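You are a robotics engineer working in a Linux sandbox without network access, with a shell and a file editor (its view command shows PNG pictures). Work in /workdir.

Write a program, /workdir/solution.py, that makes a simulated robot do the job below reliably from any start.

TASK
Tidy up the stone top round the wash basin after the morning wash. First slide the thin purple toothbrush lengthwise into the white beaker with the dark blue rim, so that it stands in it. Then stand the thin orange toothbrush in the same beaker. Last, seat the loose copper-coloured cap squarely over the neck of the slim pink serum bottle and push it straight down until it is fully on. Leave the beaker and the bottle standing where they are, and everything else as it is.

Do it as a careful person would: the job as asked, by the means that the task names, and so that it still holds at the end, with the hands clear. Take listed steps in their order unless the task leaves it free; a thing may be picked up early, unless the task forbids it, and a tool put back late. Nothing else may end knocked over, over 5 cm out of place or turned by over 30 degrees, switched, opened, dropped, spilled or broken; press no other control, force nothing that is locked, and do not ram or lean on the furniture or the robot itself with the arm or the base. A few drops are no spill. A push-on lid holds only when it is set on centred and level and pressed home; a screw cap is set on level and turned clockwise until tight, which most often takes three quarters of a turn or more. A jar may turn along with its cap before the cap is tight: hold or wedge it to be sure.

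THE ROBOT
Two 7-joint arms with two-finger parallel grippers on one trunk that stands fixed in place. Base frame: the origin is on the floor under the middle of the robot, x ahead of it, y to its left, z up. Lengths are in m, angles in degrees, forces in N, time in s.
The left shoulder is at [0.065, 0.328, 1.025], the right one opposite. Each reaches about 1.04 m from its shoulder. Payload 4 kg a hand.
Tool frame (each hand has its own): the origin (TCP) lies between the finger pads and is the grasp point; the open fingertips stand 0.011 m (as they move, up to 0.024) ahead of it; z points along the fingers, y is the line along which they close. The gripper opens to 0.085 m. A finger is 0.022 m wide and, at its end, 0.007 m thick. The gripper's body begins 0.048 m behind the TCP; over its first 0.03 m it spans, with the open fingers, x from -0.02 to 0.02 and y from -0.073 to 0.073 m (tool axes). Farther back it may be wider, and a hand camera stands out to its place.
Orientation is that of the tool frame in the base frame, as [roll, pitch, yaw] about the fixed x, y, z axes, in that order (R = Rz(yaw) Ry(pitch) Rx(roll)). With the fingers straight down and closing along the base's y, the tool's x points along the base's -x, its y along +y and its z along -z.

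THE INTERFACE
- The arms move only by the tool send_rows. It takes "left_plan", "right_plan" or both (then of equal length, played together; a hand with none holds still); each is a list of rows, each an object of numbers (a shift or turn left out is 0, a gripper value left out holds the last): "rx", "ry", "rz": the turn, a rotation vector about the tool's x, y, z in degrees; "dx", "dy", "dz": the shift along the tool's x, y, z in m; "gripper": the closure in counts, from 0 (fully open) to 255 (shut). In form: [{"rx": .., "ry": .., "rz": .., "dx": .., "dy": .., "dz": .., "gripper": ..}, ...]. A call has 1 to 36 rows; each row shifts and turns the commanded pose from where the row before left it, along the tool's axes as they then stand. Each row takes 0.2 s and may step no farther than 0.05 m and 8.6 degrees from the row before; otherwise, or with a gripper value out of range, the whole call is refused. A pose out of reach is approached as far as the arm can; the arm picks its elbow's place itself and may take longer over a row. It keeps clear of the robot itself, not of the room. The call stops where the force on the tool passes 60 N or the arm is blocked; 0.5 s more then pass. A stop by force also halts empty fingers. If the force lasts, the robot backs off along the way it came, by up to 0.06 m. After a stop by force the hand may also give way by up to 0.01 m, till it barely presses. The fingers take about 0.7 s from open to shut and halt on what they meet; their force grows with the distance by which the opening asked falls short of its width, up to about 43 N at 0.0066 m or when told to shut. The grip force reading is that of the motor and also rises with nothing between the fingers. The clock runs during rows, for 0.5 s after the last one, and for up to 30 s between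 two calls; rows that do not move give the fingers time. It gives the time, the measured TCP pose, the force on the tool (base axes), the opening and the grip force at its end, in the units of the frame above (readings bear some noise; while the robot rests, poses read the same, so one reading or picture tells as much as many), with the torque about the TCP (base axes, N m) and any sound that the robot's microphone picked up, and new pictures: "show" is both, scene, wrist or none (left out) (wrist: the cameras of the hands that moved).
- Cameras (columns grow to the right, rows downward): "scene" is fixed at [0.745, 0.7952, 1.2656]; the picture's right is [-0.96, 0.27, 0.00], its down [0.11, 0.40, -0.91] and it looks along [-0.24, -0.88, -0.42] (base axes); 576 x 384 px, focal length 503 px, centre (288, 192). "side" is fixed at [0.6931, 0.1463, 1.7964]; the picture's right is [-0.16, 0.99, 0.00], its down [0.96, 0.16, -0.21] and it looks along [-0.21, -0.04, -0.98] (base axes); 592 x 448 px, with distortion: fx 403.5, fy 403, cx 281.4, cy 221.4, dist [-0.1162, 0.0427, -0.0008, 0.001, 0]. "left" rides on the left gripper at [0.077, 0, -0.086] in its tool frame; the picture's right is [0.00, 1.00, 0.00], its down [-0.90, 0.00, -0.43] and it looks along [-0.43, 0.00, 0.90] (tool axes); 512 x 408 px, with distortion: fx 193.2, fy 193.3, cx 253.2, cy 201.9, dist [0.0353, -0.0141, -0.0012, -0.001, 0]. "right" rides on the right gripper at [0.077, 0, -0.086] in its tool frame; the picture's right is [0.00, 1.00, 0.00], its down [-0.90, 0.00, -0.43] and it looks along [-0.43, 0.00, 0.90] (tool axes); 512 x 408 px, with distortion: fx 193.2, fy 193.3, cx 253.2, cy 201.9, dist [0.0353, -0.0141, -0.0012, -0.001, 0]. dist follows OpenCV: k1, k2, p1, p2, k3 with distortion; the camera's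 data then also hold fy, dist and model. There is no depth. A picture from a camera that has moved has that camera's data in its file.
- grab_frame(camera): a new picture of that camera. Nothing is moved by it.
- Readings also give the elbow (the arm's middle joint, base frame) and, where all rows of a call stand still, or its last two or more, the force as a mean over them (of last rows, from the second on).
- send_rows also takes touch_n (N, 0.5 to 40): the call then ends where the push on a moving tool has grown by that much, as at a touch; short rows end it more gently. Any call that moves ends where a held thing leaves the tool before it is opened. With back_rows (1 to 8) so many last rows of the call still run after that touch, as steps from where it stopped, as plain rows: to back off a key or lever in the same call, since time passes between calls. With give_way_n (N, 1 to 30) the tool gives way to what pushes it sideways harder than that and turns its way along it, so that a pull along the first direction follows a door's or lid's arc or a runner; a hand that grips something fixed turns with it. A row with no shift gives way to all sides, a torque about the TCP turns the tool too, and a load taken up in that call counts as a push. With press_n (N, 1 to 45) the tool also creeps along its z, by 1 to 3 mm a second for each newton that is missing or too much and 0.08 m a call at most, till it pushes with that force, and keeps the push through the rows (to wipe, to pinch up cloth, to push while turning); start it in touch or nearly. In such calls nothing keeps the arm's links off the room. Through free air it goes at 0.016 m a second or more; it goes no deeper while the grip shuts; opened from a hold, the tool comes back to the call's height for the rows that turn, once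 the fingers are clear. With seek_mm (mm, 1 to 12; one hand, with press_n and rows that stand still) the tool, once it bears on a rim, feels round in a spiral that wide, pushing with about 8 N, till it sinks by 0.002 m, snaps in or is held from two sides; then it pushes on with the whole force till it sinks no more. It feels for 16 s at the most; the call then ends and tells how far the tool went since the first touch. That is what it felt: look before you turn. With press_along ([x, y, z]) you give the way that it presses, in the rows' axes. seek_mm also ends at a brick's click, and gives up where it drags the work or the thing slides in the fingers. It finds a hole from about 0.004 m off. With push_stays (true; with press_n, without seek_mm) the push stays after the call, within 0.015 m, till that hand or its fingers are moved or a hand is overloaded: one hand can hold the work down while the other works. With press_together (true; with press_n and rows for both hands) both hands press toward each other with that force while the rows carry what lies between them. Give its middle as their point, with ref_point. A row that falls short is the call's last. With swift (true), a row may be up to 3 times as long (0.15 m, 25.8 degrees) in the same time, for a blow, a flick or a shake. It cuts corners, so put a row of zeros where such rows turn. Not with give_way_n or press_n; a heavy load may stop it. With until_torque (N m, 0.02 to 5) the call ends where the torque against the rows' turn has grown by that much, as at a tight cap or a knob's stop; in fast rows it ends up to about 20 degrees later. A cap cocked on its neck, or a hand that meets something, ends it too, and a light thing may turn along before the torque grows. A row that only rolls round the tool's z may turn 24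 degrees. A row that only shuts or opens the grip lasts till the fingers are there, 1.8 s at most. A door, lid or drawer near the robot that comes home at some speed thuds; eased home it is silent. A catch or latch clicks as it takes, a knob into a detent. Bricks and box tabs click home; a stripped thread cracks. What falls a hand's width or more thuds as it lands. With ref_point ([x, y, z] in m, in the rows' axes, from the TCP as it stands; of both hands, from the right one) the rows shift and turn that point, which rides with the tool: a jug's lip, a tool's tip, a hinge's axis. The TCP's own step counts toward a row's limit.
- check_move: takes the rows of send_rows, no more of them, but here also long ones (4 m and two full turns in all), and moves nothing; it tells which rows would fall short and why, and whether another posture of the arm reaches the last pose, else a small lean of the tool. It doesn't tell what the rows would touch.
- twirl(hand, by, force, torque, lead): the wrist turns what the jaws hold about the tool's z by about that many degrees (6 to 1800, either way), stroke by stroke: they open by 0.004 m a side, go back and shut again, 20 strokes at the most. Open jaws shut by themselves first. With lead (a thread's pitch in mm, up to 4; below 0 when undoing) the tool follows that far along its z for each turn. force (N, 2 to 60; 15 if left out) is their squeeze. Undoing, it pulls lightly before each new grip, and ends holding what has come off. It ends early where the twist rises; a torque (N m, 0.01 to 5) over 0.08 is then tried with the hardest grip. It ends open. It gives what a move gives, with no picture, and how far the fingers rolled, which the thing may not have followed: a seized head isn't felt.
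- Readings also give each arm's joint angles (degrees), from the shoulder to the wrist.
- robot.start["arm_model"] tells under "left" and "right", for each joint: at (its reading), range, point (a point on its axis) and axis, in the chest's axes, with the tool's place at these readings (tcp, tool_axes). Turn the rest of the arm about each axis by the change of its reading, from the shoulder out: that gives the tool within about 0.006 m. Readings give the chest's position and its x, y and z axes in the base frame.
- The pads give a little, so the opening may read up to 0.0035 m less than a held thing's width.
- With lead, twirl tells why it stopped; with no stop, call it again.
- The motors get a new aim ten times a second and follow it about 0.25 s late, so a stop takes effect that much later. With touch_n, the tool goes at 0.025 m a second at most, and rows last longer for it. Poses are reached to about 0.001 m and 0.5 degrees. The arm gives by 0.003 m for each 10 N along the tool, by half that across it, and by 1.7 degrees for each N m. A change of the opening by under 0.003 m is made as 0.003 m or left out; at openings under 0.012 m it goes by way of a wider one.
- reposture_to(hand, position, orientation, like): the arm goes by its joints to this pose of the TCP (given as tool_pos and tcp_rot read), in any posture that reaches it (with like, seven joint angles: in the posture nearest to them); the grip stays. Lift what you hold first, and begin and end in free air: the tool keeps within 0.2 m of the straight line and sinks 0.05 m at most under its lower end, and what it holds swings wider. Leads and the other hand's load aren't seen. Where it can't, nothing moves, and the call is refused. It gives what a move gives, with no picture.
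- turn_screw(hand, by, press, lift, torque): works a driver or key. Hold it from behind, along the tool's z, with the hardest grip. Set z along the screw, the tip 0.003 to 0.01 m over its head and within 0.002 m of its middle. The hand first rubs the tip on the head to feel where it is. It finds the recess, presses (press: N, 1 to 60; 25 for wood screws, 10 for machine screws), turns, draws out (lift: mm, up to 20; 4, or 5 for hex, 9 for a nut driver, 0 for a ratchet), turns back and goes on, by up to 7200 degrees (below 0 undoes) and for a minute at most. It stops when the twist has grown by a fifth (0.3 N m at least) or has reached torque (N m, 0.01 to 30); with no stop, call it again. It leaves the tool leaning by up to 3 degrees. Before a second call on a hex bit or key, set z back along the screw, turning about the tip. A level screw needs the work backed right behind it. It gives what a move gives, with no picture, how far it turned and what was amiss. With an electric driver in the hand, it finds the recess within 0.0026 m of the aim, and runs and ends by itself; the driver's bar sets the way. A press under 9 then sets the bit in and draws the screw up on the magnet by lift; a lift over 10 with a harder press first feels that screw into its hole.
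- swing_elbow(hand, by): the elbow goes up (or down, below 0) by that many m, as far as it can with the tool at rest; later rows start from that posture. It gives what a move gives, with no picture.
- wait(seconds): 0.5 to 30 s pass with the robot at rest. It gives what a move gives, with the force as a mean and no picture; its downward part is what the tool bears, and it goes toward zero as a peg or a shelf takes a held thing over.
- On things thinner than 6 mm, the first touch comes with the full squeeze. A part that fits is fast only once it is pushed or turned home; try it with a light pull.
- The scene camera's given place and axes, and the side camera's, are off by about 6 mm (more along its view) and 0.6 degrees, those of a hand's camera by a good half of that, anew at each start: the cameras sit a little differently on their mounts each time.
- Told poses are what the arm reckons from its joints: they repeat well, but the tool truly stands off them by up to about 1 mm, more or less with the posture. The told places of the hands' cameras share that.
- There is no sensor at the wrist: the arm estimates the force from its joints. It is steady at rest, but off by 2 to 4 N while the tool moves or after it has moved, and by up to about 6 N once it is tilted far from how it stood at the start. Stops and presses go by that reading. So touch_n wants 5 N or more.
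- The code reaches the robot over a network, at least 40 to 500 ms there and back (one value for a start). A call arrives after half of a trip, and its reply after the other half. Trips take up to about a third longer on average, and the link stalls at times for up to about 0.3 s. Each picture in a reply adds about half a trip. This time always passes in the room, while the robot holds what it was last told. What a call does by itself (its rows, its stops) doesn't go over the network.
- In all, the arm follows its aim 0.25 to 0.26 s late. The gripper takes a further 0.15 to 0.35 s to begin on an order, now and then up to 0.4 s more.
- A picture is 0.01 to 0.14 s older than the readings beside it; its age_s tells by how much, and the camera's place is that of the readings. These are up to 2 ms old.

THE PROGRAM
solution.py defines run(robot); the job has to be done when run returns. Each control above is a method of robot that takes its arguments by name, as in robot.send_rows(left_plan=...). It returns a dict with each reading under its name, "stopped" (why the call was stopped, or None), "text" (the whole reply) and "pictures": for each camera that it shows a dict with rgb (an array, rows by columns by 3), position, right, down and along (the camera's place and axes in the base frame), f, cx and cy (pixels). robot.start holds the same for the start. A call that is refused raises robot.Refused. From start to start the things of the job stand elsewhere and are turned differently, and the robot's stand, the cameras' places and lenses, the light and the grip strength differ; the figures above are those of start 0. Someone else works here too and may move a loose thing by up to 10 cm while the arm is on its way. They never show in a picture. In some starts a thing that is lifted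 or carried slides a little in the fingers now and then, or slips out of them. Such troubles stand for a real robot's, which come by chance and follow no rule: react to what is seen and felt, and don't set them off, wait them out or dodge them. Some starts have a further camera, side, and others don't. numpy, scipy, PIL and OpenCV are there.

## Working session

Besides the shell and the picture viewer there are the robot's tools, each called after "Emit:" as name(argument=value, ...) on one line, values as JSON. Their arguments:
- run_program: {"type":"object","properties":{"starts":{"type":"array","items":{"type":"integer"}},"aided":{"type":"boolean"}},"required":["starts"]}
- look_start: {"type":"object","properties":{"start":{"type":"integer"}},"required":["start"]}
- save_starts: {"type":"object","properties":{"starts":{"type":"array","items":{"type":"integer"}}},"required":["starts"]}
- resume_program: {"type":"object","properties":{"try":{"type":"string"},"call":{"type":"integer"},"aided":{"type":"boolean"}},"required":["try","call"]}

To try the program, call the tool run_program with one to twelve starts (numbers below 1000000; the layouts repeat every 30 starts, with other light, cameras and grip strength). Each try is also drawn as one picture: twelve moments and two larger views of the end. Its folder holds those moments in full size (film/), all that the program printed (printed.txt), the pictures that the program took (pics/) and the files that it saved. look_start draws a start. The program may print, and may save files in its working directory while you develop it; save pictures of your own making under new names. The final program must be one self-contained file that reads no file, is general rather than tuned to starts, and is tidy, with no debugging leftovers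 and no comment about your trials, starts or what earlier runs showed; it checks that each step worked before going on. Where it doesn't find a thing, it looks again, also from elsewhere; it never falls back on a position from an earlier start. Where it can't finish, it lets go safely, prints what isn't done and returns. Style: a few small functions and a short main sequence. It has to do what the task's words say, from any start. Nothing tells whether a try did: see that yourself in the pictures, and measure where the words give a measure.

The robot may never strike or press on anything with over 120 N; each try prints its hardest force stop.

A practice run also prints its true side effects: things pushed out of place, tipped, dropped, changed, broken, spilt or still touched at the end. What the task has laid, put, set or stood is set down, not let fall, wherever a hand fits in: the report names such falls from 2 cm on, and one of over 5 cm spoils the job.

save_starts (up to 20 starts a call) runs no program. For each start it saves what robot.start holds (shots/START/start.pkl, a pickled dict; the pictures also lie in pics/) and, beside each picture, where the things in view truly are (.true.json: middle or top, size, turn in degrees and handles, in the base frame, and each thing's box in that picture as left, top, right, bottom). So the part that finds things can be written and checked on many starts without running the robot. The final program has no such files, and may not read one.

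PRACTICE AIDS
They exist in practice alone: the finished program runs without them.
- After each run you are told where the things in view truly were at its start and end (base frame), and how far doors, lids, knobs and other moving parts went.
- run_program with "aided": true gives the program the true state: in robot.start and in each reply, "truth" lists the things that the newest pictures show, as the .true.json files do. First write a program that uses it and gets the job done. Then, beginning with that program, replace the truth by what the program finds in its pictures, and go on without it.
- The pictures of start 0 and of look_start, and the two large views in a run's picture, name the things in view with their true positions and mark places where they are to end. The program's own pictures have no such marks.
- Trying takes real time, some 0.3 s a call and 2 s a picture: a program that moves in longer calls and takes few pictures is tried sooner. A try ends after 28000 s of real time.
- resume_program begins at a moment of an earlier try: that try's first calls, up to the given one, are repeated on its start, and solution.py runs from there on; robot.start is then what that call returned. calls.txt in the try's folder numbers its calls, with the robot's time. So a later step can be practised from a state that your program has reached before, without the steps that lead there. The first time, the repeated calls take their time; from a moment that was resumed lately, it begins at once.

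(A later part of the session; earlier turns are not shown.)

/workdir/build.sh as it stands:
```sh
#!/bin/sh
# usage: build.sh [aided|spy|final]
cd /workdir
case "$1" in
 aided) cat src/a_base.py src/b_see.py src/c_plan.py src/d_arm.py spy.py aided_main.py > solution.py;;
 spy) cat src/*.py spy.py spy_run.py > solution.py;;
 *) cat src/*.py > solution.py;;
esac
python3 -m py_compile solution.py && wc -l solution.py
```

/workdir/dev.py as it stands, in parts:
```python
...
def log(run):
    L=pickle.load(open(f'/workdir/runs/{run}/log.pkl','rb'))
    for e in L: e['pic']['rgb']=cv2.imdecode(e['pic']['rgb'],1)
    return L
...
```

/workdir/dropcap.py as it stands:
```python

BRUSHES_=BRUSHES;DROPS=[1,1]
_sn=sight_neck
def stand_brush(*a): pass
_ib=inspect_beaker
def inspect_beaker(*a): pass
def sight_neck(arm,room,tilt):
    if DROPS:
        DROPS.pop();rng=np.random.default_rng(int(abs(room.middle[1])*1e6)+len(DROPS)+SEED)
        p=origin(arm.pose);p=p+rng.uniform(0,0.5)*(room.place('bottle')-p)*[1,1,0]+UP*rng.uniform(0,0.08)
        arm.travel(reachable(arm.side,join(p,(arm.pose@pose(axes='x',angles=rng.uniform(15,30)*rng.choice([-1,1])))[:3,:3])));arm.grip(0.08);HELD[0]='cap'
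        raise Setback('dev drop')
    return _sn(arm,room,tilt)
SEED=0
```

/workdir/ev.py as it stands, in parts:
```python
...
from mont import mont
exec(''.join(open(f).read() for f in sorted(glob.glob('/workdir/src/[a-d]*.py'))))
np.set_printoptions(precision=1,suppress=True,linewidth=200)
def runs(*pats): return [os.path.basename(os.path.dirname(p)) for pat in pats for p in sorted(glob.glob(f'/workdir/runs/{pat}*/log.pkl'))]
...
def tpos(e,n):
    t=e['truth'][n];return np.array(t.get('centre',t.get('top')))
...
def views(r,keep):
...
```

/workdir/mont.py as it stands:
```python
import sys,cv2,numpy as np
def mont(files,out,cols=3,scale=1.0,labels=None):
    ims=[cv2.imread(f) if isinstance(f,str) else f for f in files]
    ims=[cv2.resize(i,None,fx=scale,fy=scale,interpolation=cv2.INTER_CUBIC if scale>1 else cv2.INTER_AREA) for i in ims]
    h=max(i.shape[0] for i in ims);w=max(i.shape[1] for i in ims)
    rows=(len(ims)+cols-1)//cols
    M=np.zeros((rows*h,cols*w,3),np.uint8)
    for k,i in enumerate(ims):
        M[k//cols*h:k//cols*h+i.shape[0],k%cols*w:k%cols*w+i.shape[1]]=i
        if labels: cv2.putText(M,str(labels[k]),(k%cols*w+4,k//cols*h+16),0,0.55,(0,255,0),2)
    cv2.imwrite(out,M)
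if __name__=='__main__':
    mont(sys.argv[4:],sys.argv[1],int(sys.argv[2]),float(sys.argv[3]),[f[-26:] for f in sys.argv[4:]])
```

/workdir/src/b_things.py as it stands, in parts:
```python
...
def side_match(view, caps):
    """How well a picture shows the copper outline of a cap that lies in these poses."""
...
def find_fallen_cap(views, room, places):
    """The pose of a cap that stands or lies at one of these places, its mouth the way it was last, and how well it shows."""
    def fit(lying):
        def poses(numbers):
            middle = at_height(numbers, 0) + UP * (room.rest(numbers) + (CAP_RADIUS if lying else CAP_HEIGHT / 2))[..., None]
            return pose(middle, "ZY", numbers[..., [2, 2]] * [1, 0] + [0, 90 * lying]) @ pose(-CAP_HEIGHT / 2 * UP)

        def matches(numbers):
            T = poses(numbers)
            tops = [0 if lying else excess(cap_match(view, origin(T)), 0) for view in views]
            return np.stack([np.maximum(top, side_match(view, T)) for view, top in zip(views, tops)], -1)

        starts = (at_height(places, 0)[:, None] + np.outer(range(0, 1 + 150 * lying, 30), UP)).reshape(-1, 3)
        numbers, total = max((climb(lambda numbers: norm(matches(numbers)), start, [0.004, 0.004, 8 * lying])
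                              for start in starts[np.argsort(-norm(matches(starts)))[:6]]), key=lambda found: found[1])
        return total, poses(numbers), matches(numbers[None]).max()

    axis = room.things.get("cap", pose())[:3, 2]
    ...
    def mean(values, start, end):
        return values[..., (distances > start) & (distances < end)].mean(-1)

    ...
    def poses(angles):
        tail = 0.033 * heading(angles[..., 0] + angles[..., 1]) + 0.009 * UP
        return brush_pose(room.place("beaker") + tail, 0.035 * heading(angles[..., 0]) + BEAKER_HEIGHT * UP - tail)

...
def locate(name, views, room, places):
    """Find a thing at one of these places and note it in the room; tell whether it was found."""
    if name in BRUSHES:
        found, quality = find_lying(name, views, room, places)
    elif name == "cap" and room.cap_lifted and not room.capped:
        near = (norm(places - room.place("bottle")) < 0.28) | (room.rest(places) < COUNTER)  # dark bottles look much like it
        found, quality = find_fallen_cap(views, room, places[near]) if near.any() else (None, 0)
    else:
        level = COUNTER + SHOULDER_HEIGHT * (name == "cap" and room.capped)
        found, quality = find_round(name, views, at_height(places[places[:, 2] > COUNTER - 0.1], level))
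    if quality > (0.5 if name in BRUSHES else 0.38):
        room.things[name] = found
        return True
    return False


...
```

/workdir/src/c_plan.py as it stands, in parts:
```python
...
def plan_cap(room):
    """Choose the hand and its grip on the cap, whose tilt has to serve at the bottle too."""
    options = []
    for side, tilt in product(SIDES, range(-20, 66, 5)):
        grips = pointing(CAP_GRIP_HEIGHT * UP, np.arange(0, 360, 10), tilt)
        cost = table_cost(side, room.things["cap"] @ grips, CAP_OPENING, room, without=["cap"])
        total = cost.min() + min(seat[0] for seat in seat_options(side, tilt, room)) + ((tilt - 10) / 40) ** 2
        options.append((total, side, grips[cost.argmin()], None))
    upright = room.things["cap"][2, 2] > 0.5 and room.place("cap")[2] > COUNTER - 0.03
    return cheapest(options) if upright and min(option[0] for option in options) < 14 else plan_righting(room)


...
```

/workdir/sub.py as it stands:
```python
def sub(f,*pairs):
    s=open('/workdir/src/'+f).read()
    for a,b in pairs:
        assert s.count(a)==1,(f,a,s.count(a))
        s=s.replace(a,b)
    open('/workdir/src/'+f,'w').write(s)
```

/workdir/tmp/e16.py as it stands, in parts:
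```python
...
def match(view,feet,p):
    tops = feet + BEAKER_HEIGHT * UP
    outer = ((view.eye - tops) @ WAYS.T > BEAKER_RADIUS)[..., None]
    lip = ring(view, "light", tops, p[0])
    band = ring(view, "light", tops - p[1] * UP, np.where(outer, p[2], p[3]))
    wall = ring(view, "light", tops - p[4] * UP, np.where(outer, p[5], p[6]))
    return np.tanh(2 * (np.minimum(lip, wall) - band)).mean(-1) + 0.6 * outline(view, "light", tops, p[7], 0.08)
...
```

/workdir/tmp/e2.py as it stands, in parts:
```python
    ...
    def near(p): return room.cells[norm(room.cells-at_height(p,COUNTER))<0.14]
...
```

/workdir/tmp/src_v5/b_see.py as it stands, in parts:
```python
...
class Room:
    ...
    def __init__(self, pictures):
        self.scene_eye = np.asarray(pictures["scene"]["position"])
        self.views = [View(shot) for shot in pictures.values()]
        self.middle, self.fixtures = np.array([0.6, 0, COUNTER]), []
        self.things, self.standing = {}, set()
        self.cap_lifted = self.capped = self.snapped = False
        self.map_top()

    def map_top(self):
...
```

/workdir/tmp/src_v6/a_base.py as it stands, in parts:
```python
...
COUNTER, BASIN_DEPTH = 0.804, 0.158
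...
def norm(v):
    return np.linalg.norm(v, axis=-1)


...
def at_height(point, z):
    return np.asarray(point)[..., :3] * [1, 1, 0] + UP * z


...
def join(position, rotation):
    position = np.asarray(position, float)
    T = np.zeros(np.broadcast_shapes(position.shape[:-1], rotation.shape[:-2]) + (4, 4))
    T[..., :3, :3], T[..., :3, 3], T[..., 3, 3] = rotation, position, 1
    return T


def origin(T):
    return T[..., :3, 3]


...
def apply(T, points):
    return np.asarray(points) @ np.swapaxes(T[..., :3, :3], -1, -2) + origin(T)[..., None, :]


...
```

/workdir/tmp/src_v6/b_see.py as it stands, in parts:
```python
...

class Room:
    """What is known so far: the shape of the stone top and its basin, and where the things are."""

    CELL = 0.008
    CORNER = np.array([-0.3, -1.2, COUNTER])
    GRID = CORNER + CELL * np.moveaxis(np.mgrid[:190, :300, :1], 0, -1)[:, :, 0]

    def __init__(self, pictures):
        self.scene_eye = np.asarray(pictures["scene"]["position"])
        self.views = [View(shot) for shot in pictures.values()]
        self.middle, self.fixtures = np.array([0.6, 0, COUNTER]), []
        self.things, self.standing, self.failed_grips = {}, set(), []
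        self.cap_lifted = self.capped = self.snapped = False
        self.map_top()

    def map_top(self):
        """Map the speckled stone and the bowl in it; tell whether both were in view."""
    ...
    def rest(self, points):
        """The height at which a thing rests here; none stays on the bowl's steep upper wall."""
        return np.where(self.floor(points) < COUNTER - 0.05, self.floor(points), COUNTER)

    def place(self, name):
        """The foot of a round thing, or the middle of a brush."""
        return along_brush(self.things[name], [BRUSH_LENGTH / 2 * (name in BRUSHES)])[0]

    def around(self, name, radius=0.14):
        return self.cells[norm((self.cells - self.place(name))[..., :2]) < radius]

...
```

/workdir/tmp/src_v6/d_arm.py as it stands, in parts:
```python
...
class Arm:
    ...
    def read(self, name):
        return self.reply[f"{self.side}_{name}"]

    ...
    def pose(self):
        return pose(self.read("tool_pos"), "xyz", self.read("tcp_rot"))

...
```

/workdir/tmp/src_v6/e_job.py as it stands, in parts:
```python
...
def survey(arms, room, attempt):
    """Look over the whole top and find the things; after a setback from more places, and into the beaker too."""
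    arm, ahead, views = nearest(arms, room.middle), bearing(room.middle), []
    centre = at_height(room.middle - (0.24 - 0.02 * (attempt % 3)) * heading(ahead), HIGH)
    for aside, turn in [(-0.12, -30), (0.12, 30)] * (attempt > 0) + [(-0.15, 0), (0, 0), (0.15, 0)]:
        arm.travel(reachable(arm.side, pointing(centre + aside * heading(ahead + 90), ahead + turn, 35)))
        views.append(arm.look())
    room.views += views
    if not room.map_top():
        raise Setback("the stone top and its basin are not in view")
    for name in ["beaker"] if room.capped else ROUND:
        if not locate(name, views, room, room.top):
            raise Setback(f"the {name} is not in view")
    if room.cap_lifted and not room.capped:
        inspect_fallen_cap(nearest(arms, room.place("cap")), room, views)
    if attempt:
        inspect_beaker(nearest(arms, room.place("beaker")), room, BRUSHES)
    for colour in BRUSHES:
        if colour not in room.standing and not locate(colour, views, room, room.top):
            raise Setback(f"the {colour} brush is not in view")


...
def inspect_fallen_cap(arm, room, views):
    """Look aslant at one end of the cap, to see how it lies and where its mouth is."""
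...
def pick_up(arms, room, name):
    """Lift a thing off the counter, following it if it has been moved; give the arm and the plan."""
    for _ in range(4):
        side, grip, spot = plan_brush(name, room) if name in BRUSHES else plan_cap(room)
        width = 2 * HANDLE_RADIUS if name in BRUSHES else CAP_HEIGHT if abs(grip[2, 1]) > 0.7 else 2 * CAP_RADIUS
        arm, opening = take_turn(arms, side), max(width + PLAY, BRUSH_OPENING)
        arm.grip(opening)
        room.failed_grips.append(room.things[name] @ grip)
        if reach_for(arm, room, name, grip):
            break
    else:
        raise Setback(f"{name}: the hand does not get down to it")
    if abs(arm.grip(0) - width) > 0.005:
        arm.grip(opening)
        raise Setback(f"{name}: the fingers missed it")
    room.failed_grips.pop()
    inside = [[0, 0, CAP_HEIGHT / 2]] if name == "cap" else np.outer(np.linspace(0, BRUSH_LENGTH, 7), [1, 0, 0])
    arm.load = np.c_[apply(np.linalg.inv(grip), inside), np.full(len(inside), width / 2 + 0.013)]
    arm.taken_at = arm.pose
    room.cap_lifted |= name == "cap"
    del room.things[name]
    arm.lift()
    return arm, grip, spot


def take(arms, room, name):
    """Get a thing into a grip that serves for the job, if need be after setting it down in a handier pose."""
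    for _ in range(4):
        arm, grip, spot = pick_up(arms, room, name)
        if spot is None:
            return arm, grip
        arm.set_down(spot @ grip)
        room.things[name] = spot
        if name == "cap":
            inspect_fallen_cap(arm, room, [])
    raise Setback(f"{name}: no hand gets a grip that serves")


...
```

View /workdir/tmp/a.png

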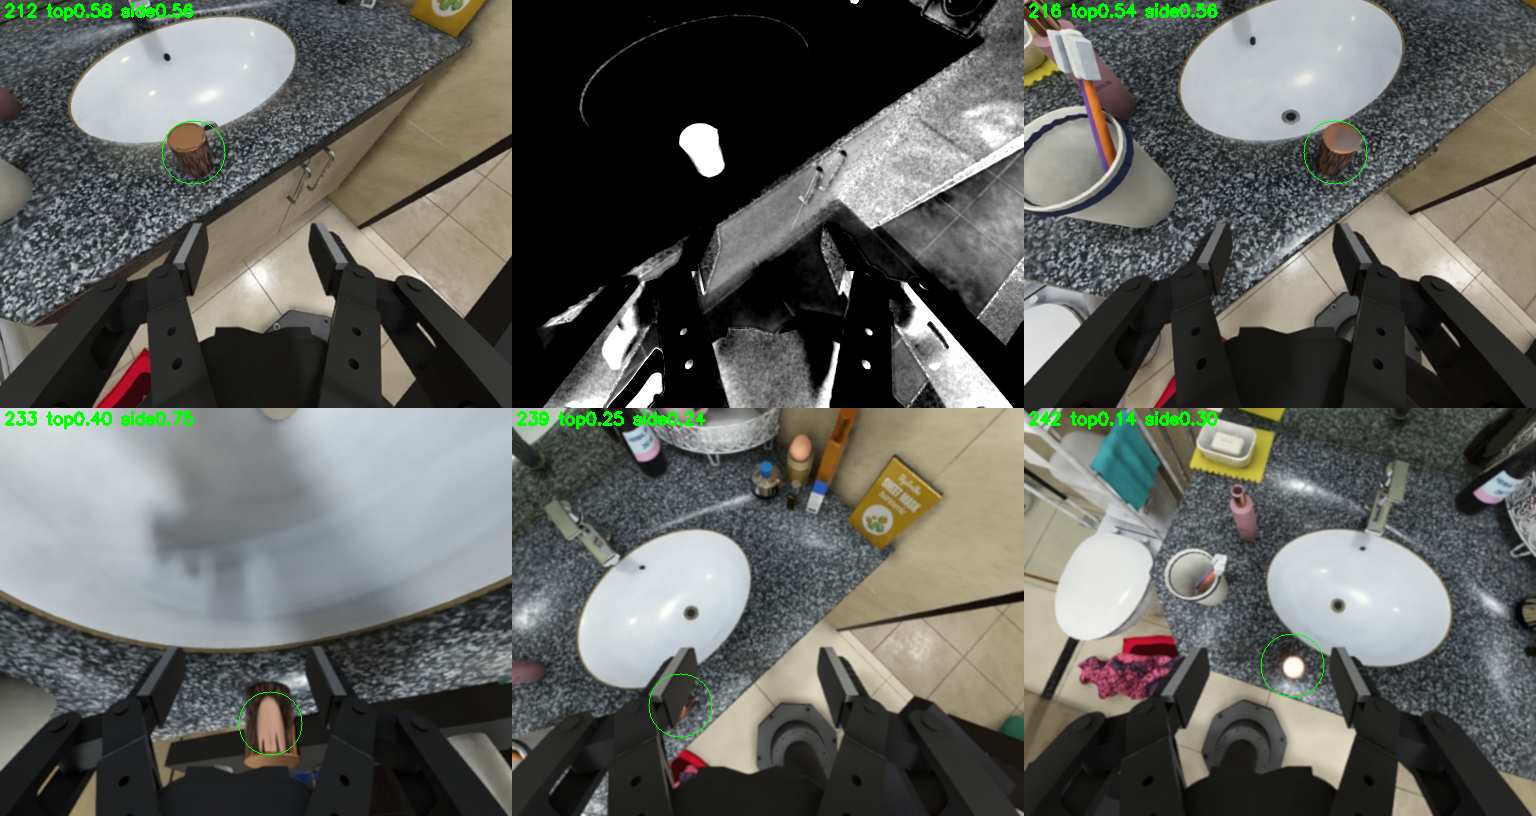

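```bash
cd /workdir && cat tmp/c5.py; cat > tmp/c10.py <<'E'
exec(open('ev.py').read())
np.set_printoptions(precision=3)
r='032_start153';L=dev.log(r);V=views(r,lambda e:200<e['t']<220)
room=Room({e['cam']:e['pic'] for e in L[:4] if e['t']==0});room.views+=[v for e,v in views(r,lambda e:0<e['t']<30 and e['tag'].startswith('survey'))];room.map_top()
vs=[v for e,v in V];P=at_height(tpos(V[0][0],'cap'),COUNTER);room.things['cap']=pose(P);room.things['bottle']=pose(at_height(tpos(V[0][0],'bottle'),COUNTER))
pl=room.around('cap');near=(norm(pl - room.place("bottle")) < 0.28) | (room.rest(pl) < COUNTER)
print('near',near.mean(),norm(P-room.place('bottle')))
for p in (pl[near],pl):
    T,q=find_fallen_cap(vs,room,p);print(origin(T),T[:3,2],q,[side_match(v,T[None]) for v in vs])
E
python3 tmp/c10.py
```

```text
exec(open('ev.py').read())
np.set_printoptions(precision=2)
ims=[];labs=[]
for r in runs('023','024'):
    L=dev.log(r);V=views(r,lambda e:e['tag'].startswith('survey'))
    room=Room({e['cam']:e['pic'] for e in L[:4]});room.views+=[v for e,v in V][:3];room.map_top()
    groups=[];
    for e,v in V:
        if not groups or e['t']-groups[-1][-1][0]['t']>25 or len(groups[-1])>=7: groups.append([])
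        groups[-1].append((e,v))
    last=None
    for S in groups[1:]:
        if len(S)<5: continue
        e=S[-1][0];P=tpos(e,'cap')
        if last is not None and norm(P-last)<0.003: continue
        last=P
        vs=[v for e,v in S[:5]]
        f,q=find_fallen_cap(vs,room,room.top);c=apply(f,[[0,0,.0275]])[0]
        print(r,round(e['t']),len(S),round(q,2),(c-P)*1000,f[:3,2],e['truth']['cap'].get('tilt'),e['truth']['cap']['yaw'],round(e['t']-e['truth']['cap']['t']))
        e,v=S[-1];_,M,im=crop(e,c,0.08,200)
        for z in (0,CAP_HEIGHT):
            uv=v.project(apply(f,CAP_RADIUS*WAYS+z*UP))@M[:,:2].T+M[:,2];cv2.polylines(im,[np.int32(uv)],True,(0,255,0),1)
        ims.append(im);labs.append(r[1:3]+r[9:]+f' {q:.2f}')
mont(ims,'tmp/a.png',7,1,labs)
near 0.28556593977154726 0.33049205739321486
[ 0.642 -0.091  0.763] [0.423 0.906 0.   ] 0.56957483 [array([0.57], dtype=float32), array([-0.], dtype=float32)]
[ 0.566 -0.048  0.804] [0. 0. 1.] 0.5656894 [array([0.493], dtype=float32), array([0.458], dtype=float32)]
```

```bash
cd /workdir && grep -n "cap_lifted" src/*.py; python3 - <<'E'
from sub import sub
f='b_see.py' if 'class Room' in open('src/b_see.py').read() else 'a_base.py'
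sub(f,("""        self.things, self.standing, self.failed_grips = {}, set(), []
        self.cap_lifted = self.capped = self.snapped = False
""","""        self.things, self.standing = {}, set()
        self.failed_grips, self.cap_handled_at = [], []
        self.capped = self.snapped = False
"""))
sub('b_things.py',("""    elif name == "cap" and room.cap_lifted and not room.capped:
        near = (norm(places - room.place("bottle")) < 0.28) | (room.rest(places) < COUNTER)  # dark bottles look much like it
""","""    elif name == "cap" and room.cap_handled_at and not room.capped:  # only where it can have fallen: dark bottles look like it
        near = (norm(places[:, None] - [room.place("bottle"), *room.cap_handled_at]).min(1) < 0.24) | (room.rest(places) < COUNTER)
"""))
sub('e_job.py',("if room.cap_lifted and not room.capped:","if room.cap_handled_at and not room.capped:"),
("""    room.cap_lifted |= name == "cap"
""","""    if name == "cap":
        room.cap_handled_at.append(room.place(name))
"""),
("""        if name == "cap":
            inspect_fallen_cap(arm, room, [])
""","""        if name == "cap":
            room.cap_handled_at.append(room.place(name))
            inspect_fallen_cap(arm, room, [])
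"""))
E
./build.sh spy; sed -i 's/for option in options) < 14 else plan_righting/for option in options) < 8 else plan_righting/' solution.py; cat >> solution.py <<'E'

def stand_brush(*a): pass
def inspect_beaker(*a): pass
E
```

```text
src/b_see.py:79:        self.cap_lifted = self.capped = self.snapped = False
src/b_things.py:217:    elif name == "cap" and room.cap_lifted and not room.capped:
src/e_job.py:18:    if room.cap_lifted and not room.capped:
src/e_job.py:98:    room.cap_lifted |= name == "cap"
1279 solution.py
```

Emit:
run_program(starts=[153], aided=true)

```text
start 153: the program ran to its end; ended at 141 s after 58 calls; force stops 0; side effects: none; picture: runs/033_start153/film.png
truly, at the start (base frame, m): toothbrush middle [0.568, -0.03, 0.812], turned -63.0 degrees; white beaker top [0.672, 0.182, 0.808], turned -135.0 degrees; toothbrush middle [0.526, -0.289, 0.812], turned -113.0 degrees; serum bottle middle [0.834, 0.144, 0.871], turned -85.0 degrees; toothbrush beaker middle [0.672, 0.182, 0.857], turned -135.0 degrees; serum cap middle [0.69, 0.284, 0.831], turned -90.0 degrees
truly, at the end (base frame, m): toothbrush middle [0.568, -0.03, 0.812], turned -63.0 degrees; white beaker top [0.672, 0.182, 0.808], turned -135.0 degrees; toothbrush middle [0.526, -0.289, 0.812], turned -113.0 degrees; serum bottle middle [0.834, 0.144, 0.871], turned -84.0 degrees
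truly, parts that move: basin tap lever turns from 0 (shut) to 25 (open) degrees: -0 at the start, -0 to -0 on the way, -0 at the end
Not done: purple brush into the beaker, orange brush into the beaker
```

```bash
cd /workdir && ./rep.sh runs/033*; ./build.sh spy; cat dropcap.py >> solution.py
```

```text
033_start153 clR cl | J3 102 | cost 2.8 | minq bea0.77 bot0.72 cap0.53 pur1.47 ora1.38 | turn  | mv 
       #52 128.3 send_ l [0.8406, 0.142, 0.9515] F[-2.2, 1.0, 4.2] op0.0436 q[11, 49, -7, 59, 14, 34, -12] stopped in row 7 (left hand): the arm was blocked snap
1279 solution.py
```

Emit:
run_program(starts=[130,131,132,133,134,135], aided=true)

```text
start 130: the program ran to its end; ended at 613 s after 219 calls; force stops 0; side effects: pink serum/cap tipped; pink serum/cap on the floor; picture: runs/034_start130/film.png
truly, at the start (base frame, m): toothbrush middle [0.529, 0.13, 0.812], turned 69.0 degrees; white beaker top [0.891, 0.134, 0.808], turned -83.0 degrees; toothbrush middle [0.558, -0.222, 0.812], turned 81.0 degrees; serum bottle middle [0.715, 0.188, 0.871], turned 101.0 degrees; serum cap middle [0.69, 0.29, 0.831], turned -90.0 degrees
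truly, at the end (base frame, m): toothbrush middle [0.529, 0.13, 0.812], turned 69.0 degrees; white beaker top [0.891, 0.134, 0.808], turned -83.0 degrees; toothbrush middle [0.558, -0.222, 0.812], turned 81.0 degrees; serum bottle middle [0.715, 0.188, 0.871], turned 101.0 degrees
truly, parts that move: basin tap lever turns from 0 (shut) to 25 (open) degrees: -0 at the start, -0 to -0 on the way, -0 at the end
Setback: dev drop
Setback: cap: no longer in view
Setback: cap: no longer in view
Setback: cap: no longer in view
Setback: cap: no longer in view
Setback: cap: no longer in view
Setback: cap: no longer in view
Setback: cap: no longer in view
Setback: cap: no longer in view
Setback: cap: no longer in view
Not done: purple brush into the beaker, orange brush into the beaker, cap onto the bottle, last check

start 131: the program ran to its end; ended at 380 s after 141 calls; force stops 0; side effects: none; picture: runs/034_start131/film.png
truly, at the start (base frame, m): toothbrush middle [0.517, -0.134, 0.812], turned 93.0 degrees; white beaker top [0.704, 0.259, 0.808], turned 3.0 degrees; toothbrush middle [0.591, -0.277, 0.812], turned -100.0 degrees; serum bottle middle [0.768, 0.1, 0.871], turned 66.0 degrees
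truly, at the end (base frame, m): toothbrush middle [0.517, -0.134, 0.812], turned 93.0 degrees; white beaker top [0.704, 0.259, 0.808], turned 3.0 degrees; toothbrush middle [0.591, -0.277, 0.812], turned -100.0 degrees; serum bottle middle [0.769, 0.099, 0.871], turned 66.0 degrees
truly, parts that move: switch box cover turns from 0 (shut) to 120 (open) degrees: -0 at the start, -0 to -0 on the way, -0 at the end; basin tap lever turns from 0 (shut) to 25 (open) degrees: -0 at the start, -0 to -0 on the way, -0 at the end; vanity left door turns from 0 (shut) to 100 (open) degrees: 0 at the start, 0 to 0 on the way, 0 at the end
Setback: dev drop
Setback: dev drop
Not done: purple brush into the beaker, orange brush into the beaker

start 132: the program ran to its end; ended at 574 s after 198 calls; force stops 0; side effects: pink serum/cap tipped; pink serum/cap on the floor; pink serum/cap was dropped, not set down; picture: runs/034_start132/film.png
truly, at the start (base frame, m): toothbrush middle [0.333, 0.518, 0.812], turned -81.0 degrees; white beaker top [0.501, 0.786, 0.808], turned 127.0 degrees; toothbrush middle [0.647, 0.237, 0.812], turned -34.0 degrees; serum bottle middle [0.425, 0.654, 0.871], turned -138.0 degrees; serum cap middle [0.368, 0.679, 0.831], turned -45.0 degrees; toothbrush beaker middle [0.501, 0.786, 0.857], turned 127.0 degrees
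truly, at the end (base frame, m): toothbrush middle [0.333, 0.518, 0.812], turned -81.0 degrees; white beaker top [0.501, 0.786, 0.808], turned 127.0 degrees; toothbrush middle [0.647, 0.237, 0.812], turned -34.0 degrees; serum bottle middle [0.425, 0.654, 0.871], turned -138.0 degrees
truly, parts that move: switch box cover turns from 0 (shut) to 120 (open) degrees: -0 at the start, -0 to -0 on the way, -0 at the end; basin tap lever turns from 0 (shut) to 25 (open) degrees: -0 at the start, -0 to -0 on the way, -0 at the end
Setback: dev drop
Setback: cap: no longer in view
Setback: cap: no longer in view
Setback: stopped in row 17 (left hand): the arm was blocked (forearm on something outside); the commanded pose is now the measured one
Setback: cap: no longer in view
Setback: cap: no longer in view
Setback: cap: no longer in view
Setback: cap: no longer in view
Setback: cap: no longer in view
Setback: stopped in row 18 (left hand): the arm was blocked (forearm on something outside); the commanded pose is now the measured one
Not done: purple brush into the beaker, orange brush into the beaker, cap onto the bottle, last check

start 133: the program ran to its end; ended at 642 s after 213 calls; force stops 0; side effects: pink serum/cap tipped; picture: runs/034_start133/film.png
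truly, at the start (base frame, m): toothbrush middle [0.572, 0.091, 0.812], turned -165.0 degrees; white beaker top [0.82, 0.108, 0.808], turned -90.0 degrees; toothbrush middle [0.573, -0.526, 0.812], turned 49.0 degrees; serum bottle middle [0.821, 0.198, 0.871], turned 61.0 degrees; serum cap middle [0.69, 0.158, 0.831], turned -90.0 degrees
truly, at the end (base frame, m): toothbrush middle [0.572, 0.091, 0.812], turned -165.0 degrees; white beaker top [0.82, 0.108, 0.808], turned -90.0 degrees; toothbrush middle [0.573, -0.526, 0.812], turned 49.0 degrees; serum bottle middle [0.822, 0.198, 0.871], turned 62.0 degrees
truly, parts that move: switch box cover turns from 0 (shut) to 120 (open) degrees: -0 at the start, -0 to -0 on the way, -0 at the end; basin tap lever turns from 0 (shut) to 25 (open) degrees: -0 at the start, -0 to -0 on the way, -0 at the end
Setback: dev drop
Setback: no hand gets there
Setback: no hand gets there
Setback: no hand gets there
Setback: no hand gets there
Setback: no hand gets there
Setback: no hand gets there
Setback: no hand gets there
Setback: no hand gets there
Setback: no hand gets there
Not done: purple brush into the beaker, orange brush into the beaker, cap onto the bottle, last check

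start 134: the program ran to its end; ended at 370 s after 134 calls; force stops 0; side effects: none; picture: runs/034_start134/film.png
truly, at the start (base frame, m): toothbrush middle [0.619, 0.133, 0.812], turned 89.0 degrees; white beaker top [0.787, 0.249, 0.808], turned -161.0 degrees; toothbrush middle [0.538, -0.208, 0.812], turned 63.0 degrees; serum bottle middle [0.81, 0.148, 0.871], turned 117.0 degrees
truly, at the end (base frame, m): toothbrush middle [0.619, 0.133, 0.812], turned 89.0 degrees; white beaker top [0.798, 0.247, 0.808], turned -155.0 degrees; toothbrush middle [0.538, -0.208, 0.812], turned 63.0 degrees; serum bottle middle [0.812, 0.148, 0.871], turned 117.0 degrees
truly, parts that move: basin tap lever turns from 0 (shut) to 25 (open) degrees: -0 at the start, -0 to -0 on the way, -0 at the end
Setback: dev drop
Setback: dev drop
Not done: purple brush into the beaker, orange brush into the beaker

start 135: the program ran to its end; ended at 719 s after 257 calls; force stops 0; side effects: pink serum/cap tipped; picture: runs/034_start135/film.png
truly, at the start (base frame, m): toothbrush middle [0.609, 0.087, 0.812], turned -41.0 degrees; white beaker top [0.91, 0.205, 0.808], turned -154.0 degrees; toothbrush middle [0.641, -0.296, 0.812], turned -59.0 degrees; serum bottle middle [0.72, 0.114, 0.871], turned -90.0 degrees
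truly, at the end (base frame, m): toothbrush middle [0.631, 0.144, 0.812], turned -46.0 degrees; white beaker top [0.91, 0.205, 0.808], turned -154.0 degrees; toothbrush middle [0.641, -0.296, 0.812], turned -59.0 degrees; serum bottle middle [0.72, 0.113, 0.871], turned -90.0 degrees
truly, parts that move: switch box cover turns from 0 (shut) to 120 (open) degrees: -0 at the start, -0 to -0 on the way, -0 at the end; basin tap lever turns from 0 (shut) to 25 (open) degrees: -0 at the start, -0 to -0 on the way, -0 at the end
Setback: dev drop
Setback: dev drop
Setback: no hand gets there
Setback: no hand gets there
Setback: no hand gets there
Setback: no hand gets there
Setback: no hand gets there
Setback: no hand gets there
Setback: no hand gets there
Setback: no hand gets there
Not done: purple brush into the beaker, orange brush into the beaker, cap onto the bottle, last check
```

```bash
cd /workdir; python3 - <<'E'
import glob,re
n=0;c={}
for f in sorted(glob.glob('runs/*/trace.txt')):
    if f[5:8] in ('021','022','023','024','026','027','034'): continue
    L=open(f).read().split('\n');last=None
    if any(l.startswith('PICKED cap') for l in L): n+=1
    for i,l in enumerate(L):
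        m=re.match(r'LOCATE (\w+) 1 ',l)
        if m and m[1] in('purple','orange','cap'): last=m[1]
        if l.startswith('SETBACK') and 'slipped' in l:
            c[last]=c.get(last,0)+1
            print(f[5:-10],last,l.split()[1],L[i-1][:75])
print(n,c)
E
grep -l slipped runs/025*/printed.txt
```

```text
010_start10 purple stand_brush   #17 43.1 send_ l [0.5424, 0.1678, 0.898] F[-0.7, 1.8, -1.4] op0.0 q[19, 3
010_start10 orange stand_brush   #65 132.2 send_ r [0.5646, -0.1791, 0.8988] F[0.0, 0.0, -1.4] op0.0 q[15,
010_start2 purple stand_brush   #14 36.6 send_ l [0.4801, 0.4028, 0.8984] F[0.7, -0.3, 1.1] op0.0 q[2, 25
010_start7 orange inspect_beaker   #45 122.3 send_ r [0.6098, -0.1978, 0.9428] F[-3.1, -1.1, 1.6] op0.0 q[11
010_start7 orange stand_brush SETBACK inspect_beaker it slipped out of the fingers
011_start17 orange line_up   #48 118.9 send_ l [0.4757, 0.783, 1.089] F[1.6, 3.3, 0.5] op0.0 q[-76, 39
011_start17 orange stand_brush SETBACK line_up it slipped out of the fingers
011_start20 orange stand_brush   #44 115.8 send_ r [0.5482, -0.2371, 0.8993] F[-0.9, 1.2, -2.3] op0.0 q[9,
011_start25 orange stand_brush   #44 100.2 send_ l [0.5611, -0.1482, 0.9006] F[-0.5, -1.3, 0.2] op0.0 q[44
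016_start7 orange pick_up   #371 839.7 send_ r [0.5796, -0.3402, 0.8988] F[-0.7, 1.4, 0.0] op0.0 q[10
017_start11 orange pick_up   #98 239.9 send_ r [0.7427, -0.1809, 0.7447] F[0.5, -1.9, -1.8] op0.0 q[15
017_start20 purple pick_up   #26 60.5 send_ l [0.5921, 0.0662, 0.8993] F[1.6, 0.8, 0.9] op0.0 q[25, 45
020_start15 purple line_up   #59 133.4 repos l [0.8505, 0.2973, 1.1256] F[4.9, -1.8, 0.3] op0.0 q[4, 4
020_start15 purple pick_up   #95 207.2 send_ l [0.6216, 0.0692, 0.8977] F[0.2, 0.8, -1.0] op0.0 q[22, 
020_start15 orange inspect_beaker   #153 335.3 send_ r [0.7082, -0.2319, 0.9248] F[0.9, -0.2, -2.4] op0.0 q[6
020_start15 orange inspect_beaker   #193 426.4 send_ l [0.6551, 0.0548, 1.0001] F[2.1, -0.4, -0.2] op0.0 q[25
020_start7 orange pick_up   #85 217.6 send_ r [0.5257, -0.3941, 0.9006] F[-2.2, 0.0, -0.2] op0.0 q[-1
020_start7 cap pick_up   #170 439.7 send_ l [0.6648, 0.1986, 0.9166] F[0.1, -0.6, -3.1] op0.032 q[
020_start7 cap sight_neck   #197 507.7 send_ l [0.8002, 0.0686, 1.0024] F[-2.1, 0.3, -1.9] op0.0023 q
028_start103 purple pick_up   #19 47.0 send_ r [0.5286, 0.0664, 0.8987] F[0.2, -0.6, -0.6] op0.0 q[32, 
030_start104 orange pick_up   #46 120.2 send_ l [0.5869, -0.1356, 0.9007] F[0.9, -1.1, -0.5] op0.0 q[48
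030_start98 orange pick_up   #44 98.1 send_ r [0.6651, -0.356, 0.8991] F[2.4, -2.2, -2.1] op0.0 q[0, 4
031_start120 purple stand_brush   #21 62.8 send_ l [0.5672, 0.1587, 0.8376] F[-0.2, 1.7, -0.2] op0.0 q[5, 4
031_start124 orange stand_brush   #48 116.2 send_ r [0.6084, -0.3967, 0.8982] F[0.5, -0.7, 2.3] op0.0 q[-3,
79 {'purple': 7, 'orange': 15, 'cap': 2}
runs/025_start41/printed.txt
```

```bash
cd /workdir && for s in 133 135; do echo == $s; grep "CHANGE cap\|STATE\|LOCATE cap [57]\|COST.* \(left\|right\)\|SETBACK\|PICKED" runs/034_start$s/trace.txt | head -24 | cut -c1-150; done; grep -B3 -A1 "blocked" runs/034_start132/trace.txt | cut -c1-200 | head -12; grep "CHANGE cap\|LOCATE cap [57]" runs/034_start13[02]/trace.txt | cut -c1-160 | head -24; grep -B8 -A3 "the arm was blocked" runs/033_start153/trace.txt | cut -c1-170
```

```text
== 133
COST 0.4 left
CHANGE cap [ 0.    -0.001  0.07 ] yaw -90.0 -90.0 tilt 0 t 51.5 53.3 pick_up:cap
PICKED cap left None
SETBACK seat_cap dev drop
LOCATE cap 5 True q 0.69 [0.738 0.149 0.826] [-23.2  -8.1]
LOCATE cap 7 True q 0.69 [0.738 0.148 0.826] [-22.6  -9.2]
STATE [0.92 0.39 0.  ] true -64.0 90
COST 25.7 left
SETBACK pick_up no hand gets there
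LOCATE cap 5 True q 0.7 [0.738 0.148 0.826] [-23.5  -8.8]
LOCATE cap 7 True q 0.69 [0.738 0.148 0.826] [-22.8  -9.5]
STATE [0.92 0.39 0.  ] true -64.0 90
COST 26.5 left
SETBACK pick_up no hand gets there
LOCATE cap 5 True q 0.66 [0.738 0.149 0.826] [-23.3  -8.1]
LOCATE cap 7 True q 0.67 [0.738 0.148 0.826] [-22.6  -8.6]
STATE [0.93 0.37 0.  ] true -64.0 90
COST 25.9 left
SETBACK pick_up no hand gets there
LOCATE cap 5 True q 0.68 [0.738 0.149 0.826] [-23.3  -8.3]
LOCATE cap 7 True q 0.7 [0.738 0.148 0.826] [-22.8  -8.6]
STATE [0.93 0.37 0.  ] true -64.0 90
COST 25.5 left
SETBACK pick_up no hand gets there
== 135
COST 0.1 left
CHANGE cap [0.    0.    0.069] yaw -90.0 -90.0 tilt 0 t 48.0 49.6 pick_up:cap
PICKED cap left None
SETBACK seat_cap dev drop
LOCATE cap 5 True q 0.66 [0.74  0.203 0.826] [ -5.1 -23.4]
LOCATE cap 7 True q 0.65 [0.739 0.202 0.826] [ -5.8 -23.8]
STATE [0.29 0.96 0.  ] true -16.0 90
COST 6.1 left
PICKED cap left relay
STATE [-1.   -0.03 -0.  ] true -90.0 90
COST 0.7 left
PICKED cap left relay
STATE [0. 0. 1.] true -22.0 0
COST 0.0 left
PICKED cap left None
SETBACK seat_cap dev drop
LOCATE cap 5 True q 0.71 [0.853 0.201 0.826] [  9.5 -24.1]
LOCATE cap 7 True q 0.67 [0.852 0.199 0.826] [  7.8 -25.5]
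STATE [ 0.18 -0.98 -0.  ] true -169.0 90
COST 21.2 left
SETBACK pick_up no hand gets there
LOCATE cap 5 True q 0.7 [0.842 0.255 0.826] [-2.2 30.1]
LOCATE cap 7 True q 0.69 [0.841 0.254 0.826] [-3.  28.6]
STATE [ 0.21 -0.98 -0.  ] true -169.0 90
FALLEN [ 0.91 -0.42  0.  ] mouth [[0.02, 0.0, 0.14, 0.1, 0.0]] true -43.0 20
LOCATE cap 5 True q 0.51 [0.3   0.583 0.826] [ -56.7 -106.1]
COST -0.7 
  #76 214.2 send_ l [0.0747, 0.6284, 1.0024] F[-0.1, 0.7, 0.4] op0.0656 q[2, -85, 60, 122, 37, 67, 37] stopped in row 17 (left hand): the arm was blocked (forearm on something outside) 
SETBACK inspect_fallen_cap stopped in row 17 (left hand): the arm was blocked (forearm on something outside); the commanded pose is now the measured one
  #77 216.6 send_ l [0.0747, 0.6283, 1.1336] F[-0.2, -2.2, 1.9] op0.0656 q[3, -72, 49, 108, 24, 75, 34]  
--
LOCATE cap 5 True q 0.53 [0.352 0.562 0.826] [  -5.2 -126.6]
COST -0.7 
  #133 379.3 send_ l [0.0685, 0.634, 0.9985] F[0.0, 1.6, 2.1] op0.0656 q[0, -82, 65, 121, 33, 65, 45]  
  #134 381.1 swing l [0.0687, 0.6339, 1.0007] F[-1.7, -0.8, 1.9] op0.0656 q[2, -86, 62, 121, 36, 68, 40] stopped (left hand): the arm was blocked (forearm on something outside) 
COST 1.5 
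runs/034_start130/trace.txt:CHANGE cap [ 0.008 -0.013  0.07 ] yaw -90.0 -90.0 tilt 0 t 47.8 49.7 pick_up:cap
runs/034_start130/trace.txt:LOCATE cap 5 True q 0.43 [0.61  0.128 0.826] [ -89.6 -132.7]
runs/034_start130/trace.txt:LOCATE cap 7 True q 0.43 [0.61  0.128 0.826] [ -89.6 -132.7]
runs/034_start130/trace.txt:LOCATE cap 5 True q 0.43 [0.631 0.112 0.826] [ -68.9 -148.9]
runs/034_start130/trace.txt:LOCATE cap 7 True q 0.43 [0.631 0.112 0.826] [ -68.9 -148.9]
runs/034_start130/trace.txt:LOCATE cap 5 True q 0.43 [0.59  0.121 0.826] [-110.2 -140.1]
runs/034_start130/trace.txt:LOCATE cap 7 True q 0.43 [0.59  0.121 0.826] [-110.2 -140.1]
runs/034_start130/trace.txt:LOCATE cap 5 True q 0.43 [0.613 0.121 0.826] [ -86.6 -139.7]
runs/034_start130/trace.txt:LOCATE cap 7 True q 0.43 [0.613 0.121 0.826] [ -86.6 -139.7]
runs/034_start130/trace.txt:LOCATE cap 5 True q 0.47 [0.622 0.095 0.826] [ -77.7 -165.6]
runs/034_start130/trace.txt:LOCATE cap 7 True q 0.47 [0.622 0.095 0.826] [ -77.7 -165.6]
runs/034_start130/trace.txt:LOCATE cap 5 True q 0.48 [0.583 0.098 0.826] [-116.5 -163.1]
runs/034_start130/trace.txt:LOCATE cap 7 True q 0.48 [0.583 0.098 0.826] [-116.5 -163.1]
runs/034_start130/trace.txt:LOCATE cap 5 True q 0.48 [0.604 0.094 0.826] [ -96.3 -166.6]
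runs/034_start130/trace.txt:LOCATE cap 7 True q 0.48 [0.604 0.094 0.826] [ -96.3 -166.6]
runs/034_start130/trace.txt:LOCATE cap 5 True q 0.45 [0.603 0.103 0.826] [ -97.4 -157.7]
runs/034_start130/trace.txt:LOCATE cap 7 True q 0.45 [0.603 0.103 0.826] [ -97.4 -157.7]
runs/034_start130/trace.txt:LOCATE cap 5 True q 0.46 [0.574 0.058 0.826] [-126.1 -203.2]
runs/034_start130/trace.txt:LOCATE cap 7 True q 0.46 [0.574 0.058 0.826] [-126.1 -203.2]
runs/034_start132/trace.txt:CHANGE cap [-0.025  0.016  0.07 ] yaw -45.0 -45.0 tilt 0 t 46.3 48.2 pick_up:cap
runs/034_start132/trace.txt:LOCATE cap 5 True q 0.46 [0.346 0.596 0.826] [-11.3 -92.6]
runs/034_start132/trace.txt:LOCATE cap 7 True q 0.46 [0.346 0.596 0.826] [-11.3 -92.6]
runs/034_start132/trace.txt:LOCATE cap 5 True q 0.51 [0.384 0.581 0.826] [  27.1 -107.5]
runs/034_start132/trace.txt:LOCATE cap 7 True q 0.51 [0.384 0.581 0.826] [  27.1 -107.5]
  #45 111.7 send_ l [0.7686, 0.1568, 1.0018] F[0.0, 1.9, 0.4] op0.0436 q[9, 37, -9, 71, 14, 36, -14]  
LOCATE bottle 1 True q 1.01 [0.835 0.144 0.804] [ 1.3 -0.3]
SIGHT err [-1.3 -0.1] tilt 35.00000000000001 0
  #47 114.7 send_ l [0.8353, 0.1436, 0.9887] F[-0.3, 0.5, 2.2] op0.0436 q[10, 48, -9, 53, 13, 43, -11]  
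  #48 119.9 send_ l [0.8363, 0.1433, 0.954] F[-2.8, 0.8, 3.4] op0.0436 q[11, 50, -7, 56, 14, 39, -13] stopped in row 24 (left hand): TOUCH 
  #49 122.0 send_ l [0.8359, 0.1434, 0.954] F[-1.0, 1.8, 3.4] op0.0436 q[10, 49, -8, 57, 14, 38, -12] stopped in row 7 (left hand): TOUCH 
  #50 123.9 send_ l [0.8368, 0.1432, 0.9538] F[-3.2, 2.5, 14.4] op0.0436 q[10, 49, -8, 57, 13, 38, -12]  
  #51 125.9 send_ l [0.8377, 0.1425, 0.9536] F[-5.6, 2.9, 24.8] op0.0436 q[10, 49, -8, 58, 14, 36, -12]  
  #52 128.3 send_ l [0.8406, 0.142, 0.9515] F[-2.2, 1.0, 4.2] op0.0436 q[11, 49, -7, 59, 14, 34, -12] stopped in row 7 (left hand): the arm was blocked snap
  #53 130.3 send_ l [0.8404, 0.142, 0.9515] F[-1.5, 1.5, 5.6] op0.0436 q[11, 49, -7, 59, 14, 34, -13]  
  #54 131.4 send_ l [0.8406, 0.1422, 0.9491] F[-0.7, 2.6, 0.3] op0.0651 q[11, 49, -7, 59, 14, 34, -13]  
  #55 133.8 send_ l [0.8357, 0.144, 1.0126] F[-2.5, 2.2, -0.7] op0.0651 q[10, 47, -9, 50, 12, 47, -10]  
```

```bash
cd /workdir && cat > tmp/c11.py <<'E'
exec(open('ev.py').read().replace("exec(''.join(open(f).read() for f in sorted(glob.glob('/workdir/src/[a-d]*.py'))))","exec(''.join(open(f).read() for f in sorted(glob.glob('/workdir/src/[a-d]*.py'))).replace('matches(numbers[None]).max()','np.sort(matches(numbers[None])[0])[::-1]'))"))
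np.set_printoptions(precision=2)
for r in runs(*sys.argv[1:]):
    L=dev.log(r);V=views(r,lambda e:e['tag'].startswith('survey') and e['t']<420)
    room=Room({e['cam']:e['pic'] for e in L[:4] if e['t']==0});room.views+=[v for e,v in V][:3];room.map_top()
    groups=[]
    for e,v in V:
        if not groups or e['t']-groups[-1][-1][0]['t']>25 or len(groups[-1])>=7: groups.append([])
        groups[-1].append((e,v))
    b=at_height(tpos(V[2][0],'bottle'),COUNTER);c0=at_height(tpos(V[2][0],'cap'),COUNTER)
    for S in [g for g in groups[1:] if len(g)>=5][:3]:
        e=S[4][0];P=tpos(e,'cap');vs=[v for e,v in S[:5]]
        pl=room.top;pl=pl[(norm(pl[:,None]-[b,c0]).min(1)<0.24)|(room.rest(pl)<COUNTER)]
        f,q=find_fallen_cap(vs,room,pl);c=apply(f,[[0,0,.0275]])[0]
        print(r,round(e['t']),q[:3],'err',round(norm(c-P)*1000),'z',round(c[2],2),'age',round(e['t']-e['truth']['cap']['t']),flush=True)
E
(python3 tmp/c11.py 034 032 023 > tmp/a.txt & python3 tmp/c11.py 024 026 027 > tmp/b.txt; wait); cat tmp/a.txt tmp/b.txt
```

```text
034_start130 78 [0.43 0.   0.  ] err 178 z 0.83 age 24
034_start130 139 [0.43 0.   0.  ] err 176 z 0.83 age 84
034_start130 196 [0.43 0.   0.  ] err 193 z 0.83 age 142
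034_start131 83 [0.71 0.67 0.57] err 3 z 0.83 age 0
034_start131 172 [0.57 0.45 0.36] err 4 z 0.83 age 0
034_start132 73 [0.46 0.   0.  ] err 160 z 0.83 age 21
034_start132 135 [0.51 0.   0.  ] err 164 z 0.83 age 83
034_start132 197 [0.51 0.   0.  ] err 181 z 0.83 age 145
034_start133 82 [0.69 0.66 0.66] err 3 z 0.83 age 0
034_start133 140 [0.69 0.67 0.64] err 3 z 0.83 age 4
034_start133 204 [0.7  0.65 0.63] err 3 z 0.83 age 4
034_start134 82 [0.58 0.55 0.51] err 6 z 0.83 age 0
034_start134 169 [0.68 0.68 0.64] err 8 z 0.83 age 0
034_start135 77 [0.66 0.65 0.58] err 4 z 0.83 age 0
034_start135 227 [0.71 0.7  0.68] err 5 z 0.83 age 0
034_start135 294 [0.7  0.7  0.69] err 5 z 0.83 age 0
032_start153 250 [0.51 0.   0.  ] err 240 z 0.83 age 0
032_start153 306 [0.51 0.   0.  ] err 243 z 0.83 age 0
032_start153 367 [0.51 0.   0.  ] err 245 z 0.83 age 0
023_start19 76 [0.59 0.58 0.56] err 3 z 0.83 age 0
023_start19 117 [0.61 0.55 0.52] err 3 z 0.83 age 0
023_start19 186 [0.68 0.63 0.63] err 3 z 0.83 age 0
023_start2 67 [0.6  0.6  0.58] err 7 z 0.83 age 0
023_start2 303 [0.5 0.  0. ] err 558 z 0.83 age 3
023_start24 66 [0.62 0.41 0.39] err 4 z 0.83 age 0
023_start24 258 [0.65 0.59 0.57] err 5 z 0.83 age 0
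023_start24 320 [0.66 0.65 0.65] err 6 z 0.83 age 0
023_start7 86 [0.66 0.65 0.63] err 4 z 0.83 age 0
023_start7 150 [0.67 0.64 0.62] err 5 z 0.83 age 0
023_start7 258 [0.46 0.26 0.04] err 144 z 0.83 age 38
024_start19 88 [0.58 0.54 0.53] err 2 z 0.83 age 0
024_start19 168 [0.67 0.62 0.56] err 2 z 0.83 age 0
024_start2 69 [0.72 0.69 0.64] err 5 z 0.83 age 0
024_start2 190 [0.56 0.54 0.51] err 36 z 0.67 age 17
024_start2 241 [0.53 0.51 0.49] err 3 z 0.67 age 31
024_start24 70 [0.66 0.58 0.56] err 5 z 0.83 age 0
024_start24 115 [0.67 0.59 0.55] err 5 z 0.83 age 0
024_start24 163 [0.67 0.62 0.58] err 5 z 0.83 age 0
024_start7 87 [0.7  0.68 0.57] err 4 z 0.83 age 0
024_start7 200 [0.49 0.   0.  ] err 561 z 0.83 age 3
024_start7 293 [0.56 0.54 0.52] err 59 z 0.67 age 19
026_start19 87 [0.58 0.56 0.53] err 2 z 0.83 age 0
026_start19 172 [0.59 0.56 0.54] err 3 z 0.83 age 0
026_start19 329 [0.73 0.73 0.63] err 3 z 0.83 age 0
026_start2 66 [0.6  0.59 0.53] err 6 z 0.83 age 0
026_start2 190 [0.6  0.59 0.58] err 5 z 0.83 age 0
026_start2 265 [0.6  0.58 0.57] err 5 z 0.83 age 0
026_start24 69 [0.72 0.71 0.71] err 5 z 0.83 age 0
026_start24 121 [0.71 0.71 0.65] err 6 z 0.83 age 0
026_start24 175 [0.71 0.7  0.69] err 6 z 0.83 age 0
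026_start8 78 [0.65 0.63 0.61] err 41 z 0.83 age 22
026_start8 145 [0.62 0.61 0.59] err 2 z 0.83 age 0
026_start8 208 [0.68 0.65 0.62] err 2 z 0.83 age 24
027_start16 75 [0.66 0.66 0.63] err 4 z 0.83 age 0
027_start16 216 [0.65 0.62 0.59] err 86 z 0.67 age 23
027_start16 272 [0.64 0.64 0.56] err 5 z 0.67 age 0
027_start2 64 [0.55 0.47 0.39] err 4 z 0.83 age 0
027_start2 211 [0.61 0.57 0.57] err 82 z 0.67 age 19
027_start24 69 [0.4 0.  0. ] err 165 z 0.83 age 20
027_start24 142 [0.45 0.4  0.1 ] err 432 z 0.67 age 94
027_start24 235 [0.4  0.39 0.3 ] err 453 z 0.68 age 186
027_start3 70 [0.47 0.44 0.43] err 3 z 0.83 age 0
027_start3 122 [0.65 0.65 0.32] err 2 z 0.83 age 3
027_start3 177 [0.66 0.65 0.26] err 2 z 0.83 age 3
```

```bash
cd /workdir && python3 - <<'E'
from sub import sub
sub('b_things.py',("        return total, poses(numbers), matches(numbers[None]).max()\n","        return total, poses(numbers), np.sort(matches(numbers[None])[0])[-2:].min()  # of several views, two must agree\n"))
E
./build.sh final; awk 'length>120' solution.py | wc -l; awk 'length>120 {print FILENAME": "FNR": "length}' src/*.py | tr '\n' ' '; python3 -m pyflakes solution.py 2>&1 | head; cp -r src tmp/src_v7
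```

```text
1205 solution.py
32
src/a_base.py: 20: 125 src/a_base.py: 140: 121 src/a_base.py: 150: 124 src/a_base.py: 184: 124 src/b_see.py: 86: 121 src/b_see.py: 99: 124 src/b_see.py: 139: 122 src/b_things.py: 18: 127 src/b_things.py: 37: 121 src/b_things.py: 50: 121 src/b_things.py: 56: 124 src/b_things.py: 77: 126 src/b_things.py: 86: 127 src/b_things.py: 92: 132 src/b_things.py: 107: 125 src/b_things.py: 110: 125 src/b_things.py: 145: 127 src/b_things.py: 153: 122 src/b_things.py: 168: 122 src/b_things.py: 200: 121 src/b_things.py: 217: 127 src/b_things.py: 218: 131 src/c_plan.py: 87: 126 src/c_plan.py: 116: 121 src/c_plan.py: 139: 123 src/c_plan.py: 151: 127 src/d_arm.py: 11: 132 src/d_arm.py: 82: 124 src/d_arm.py: 127: 132 src/e_job.py: 37: 125 src/e_job.py: 67: 122 src/e_job.py: 222: 126 
python3.13: No module named pyflakes
```

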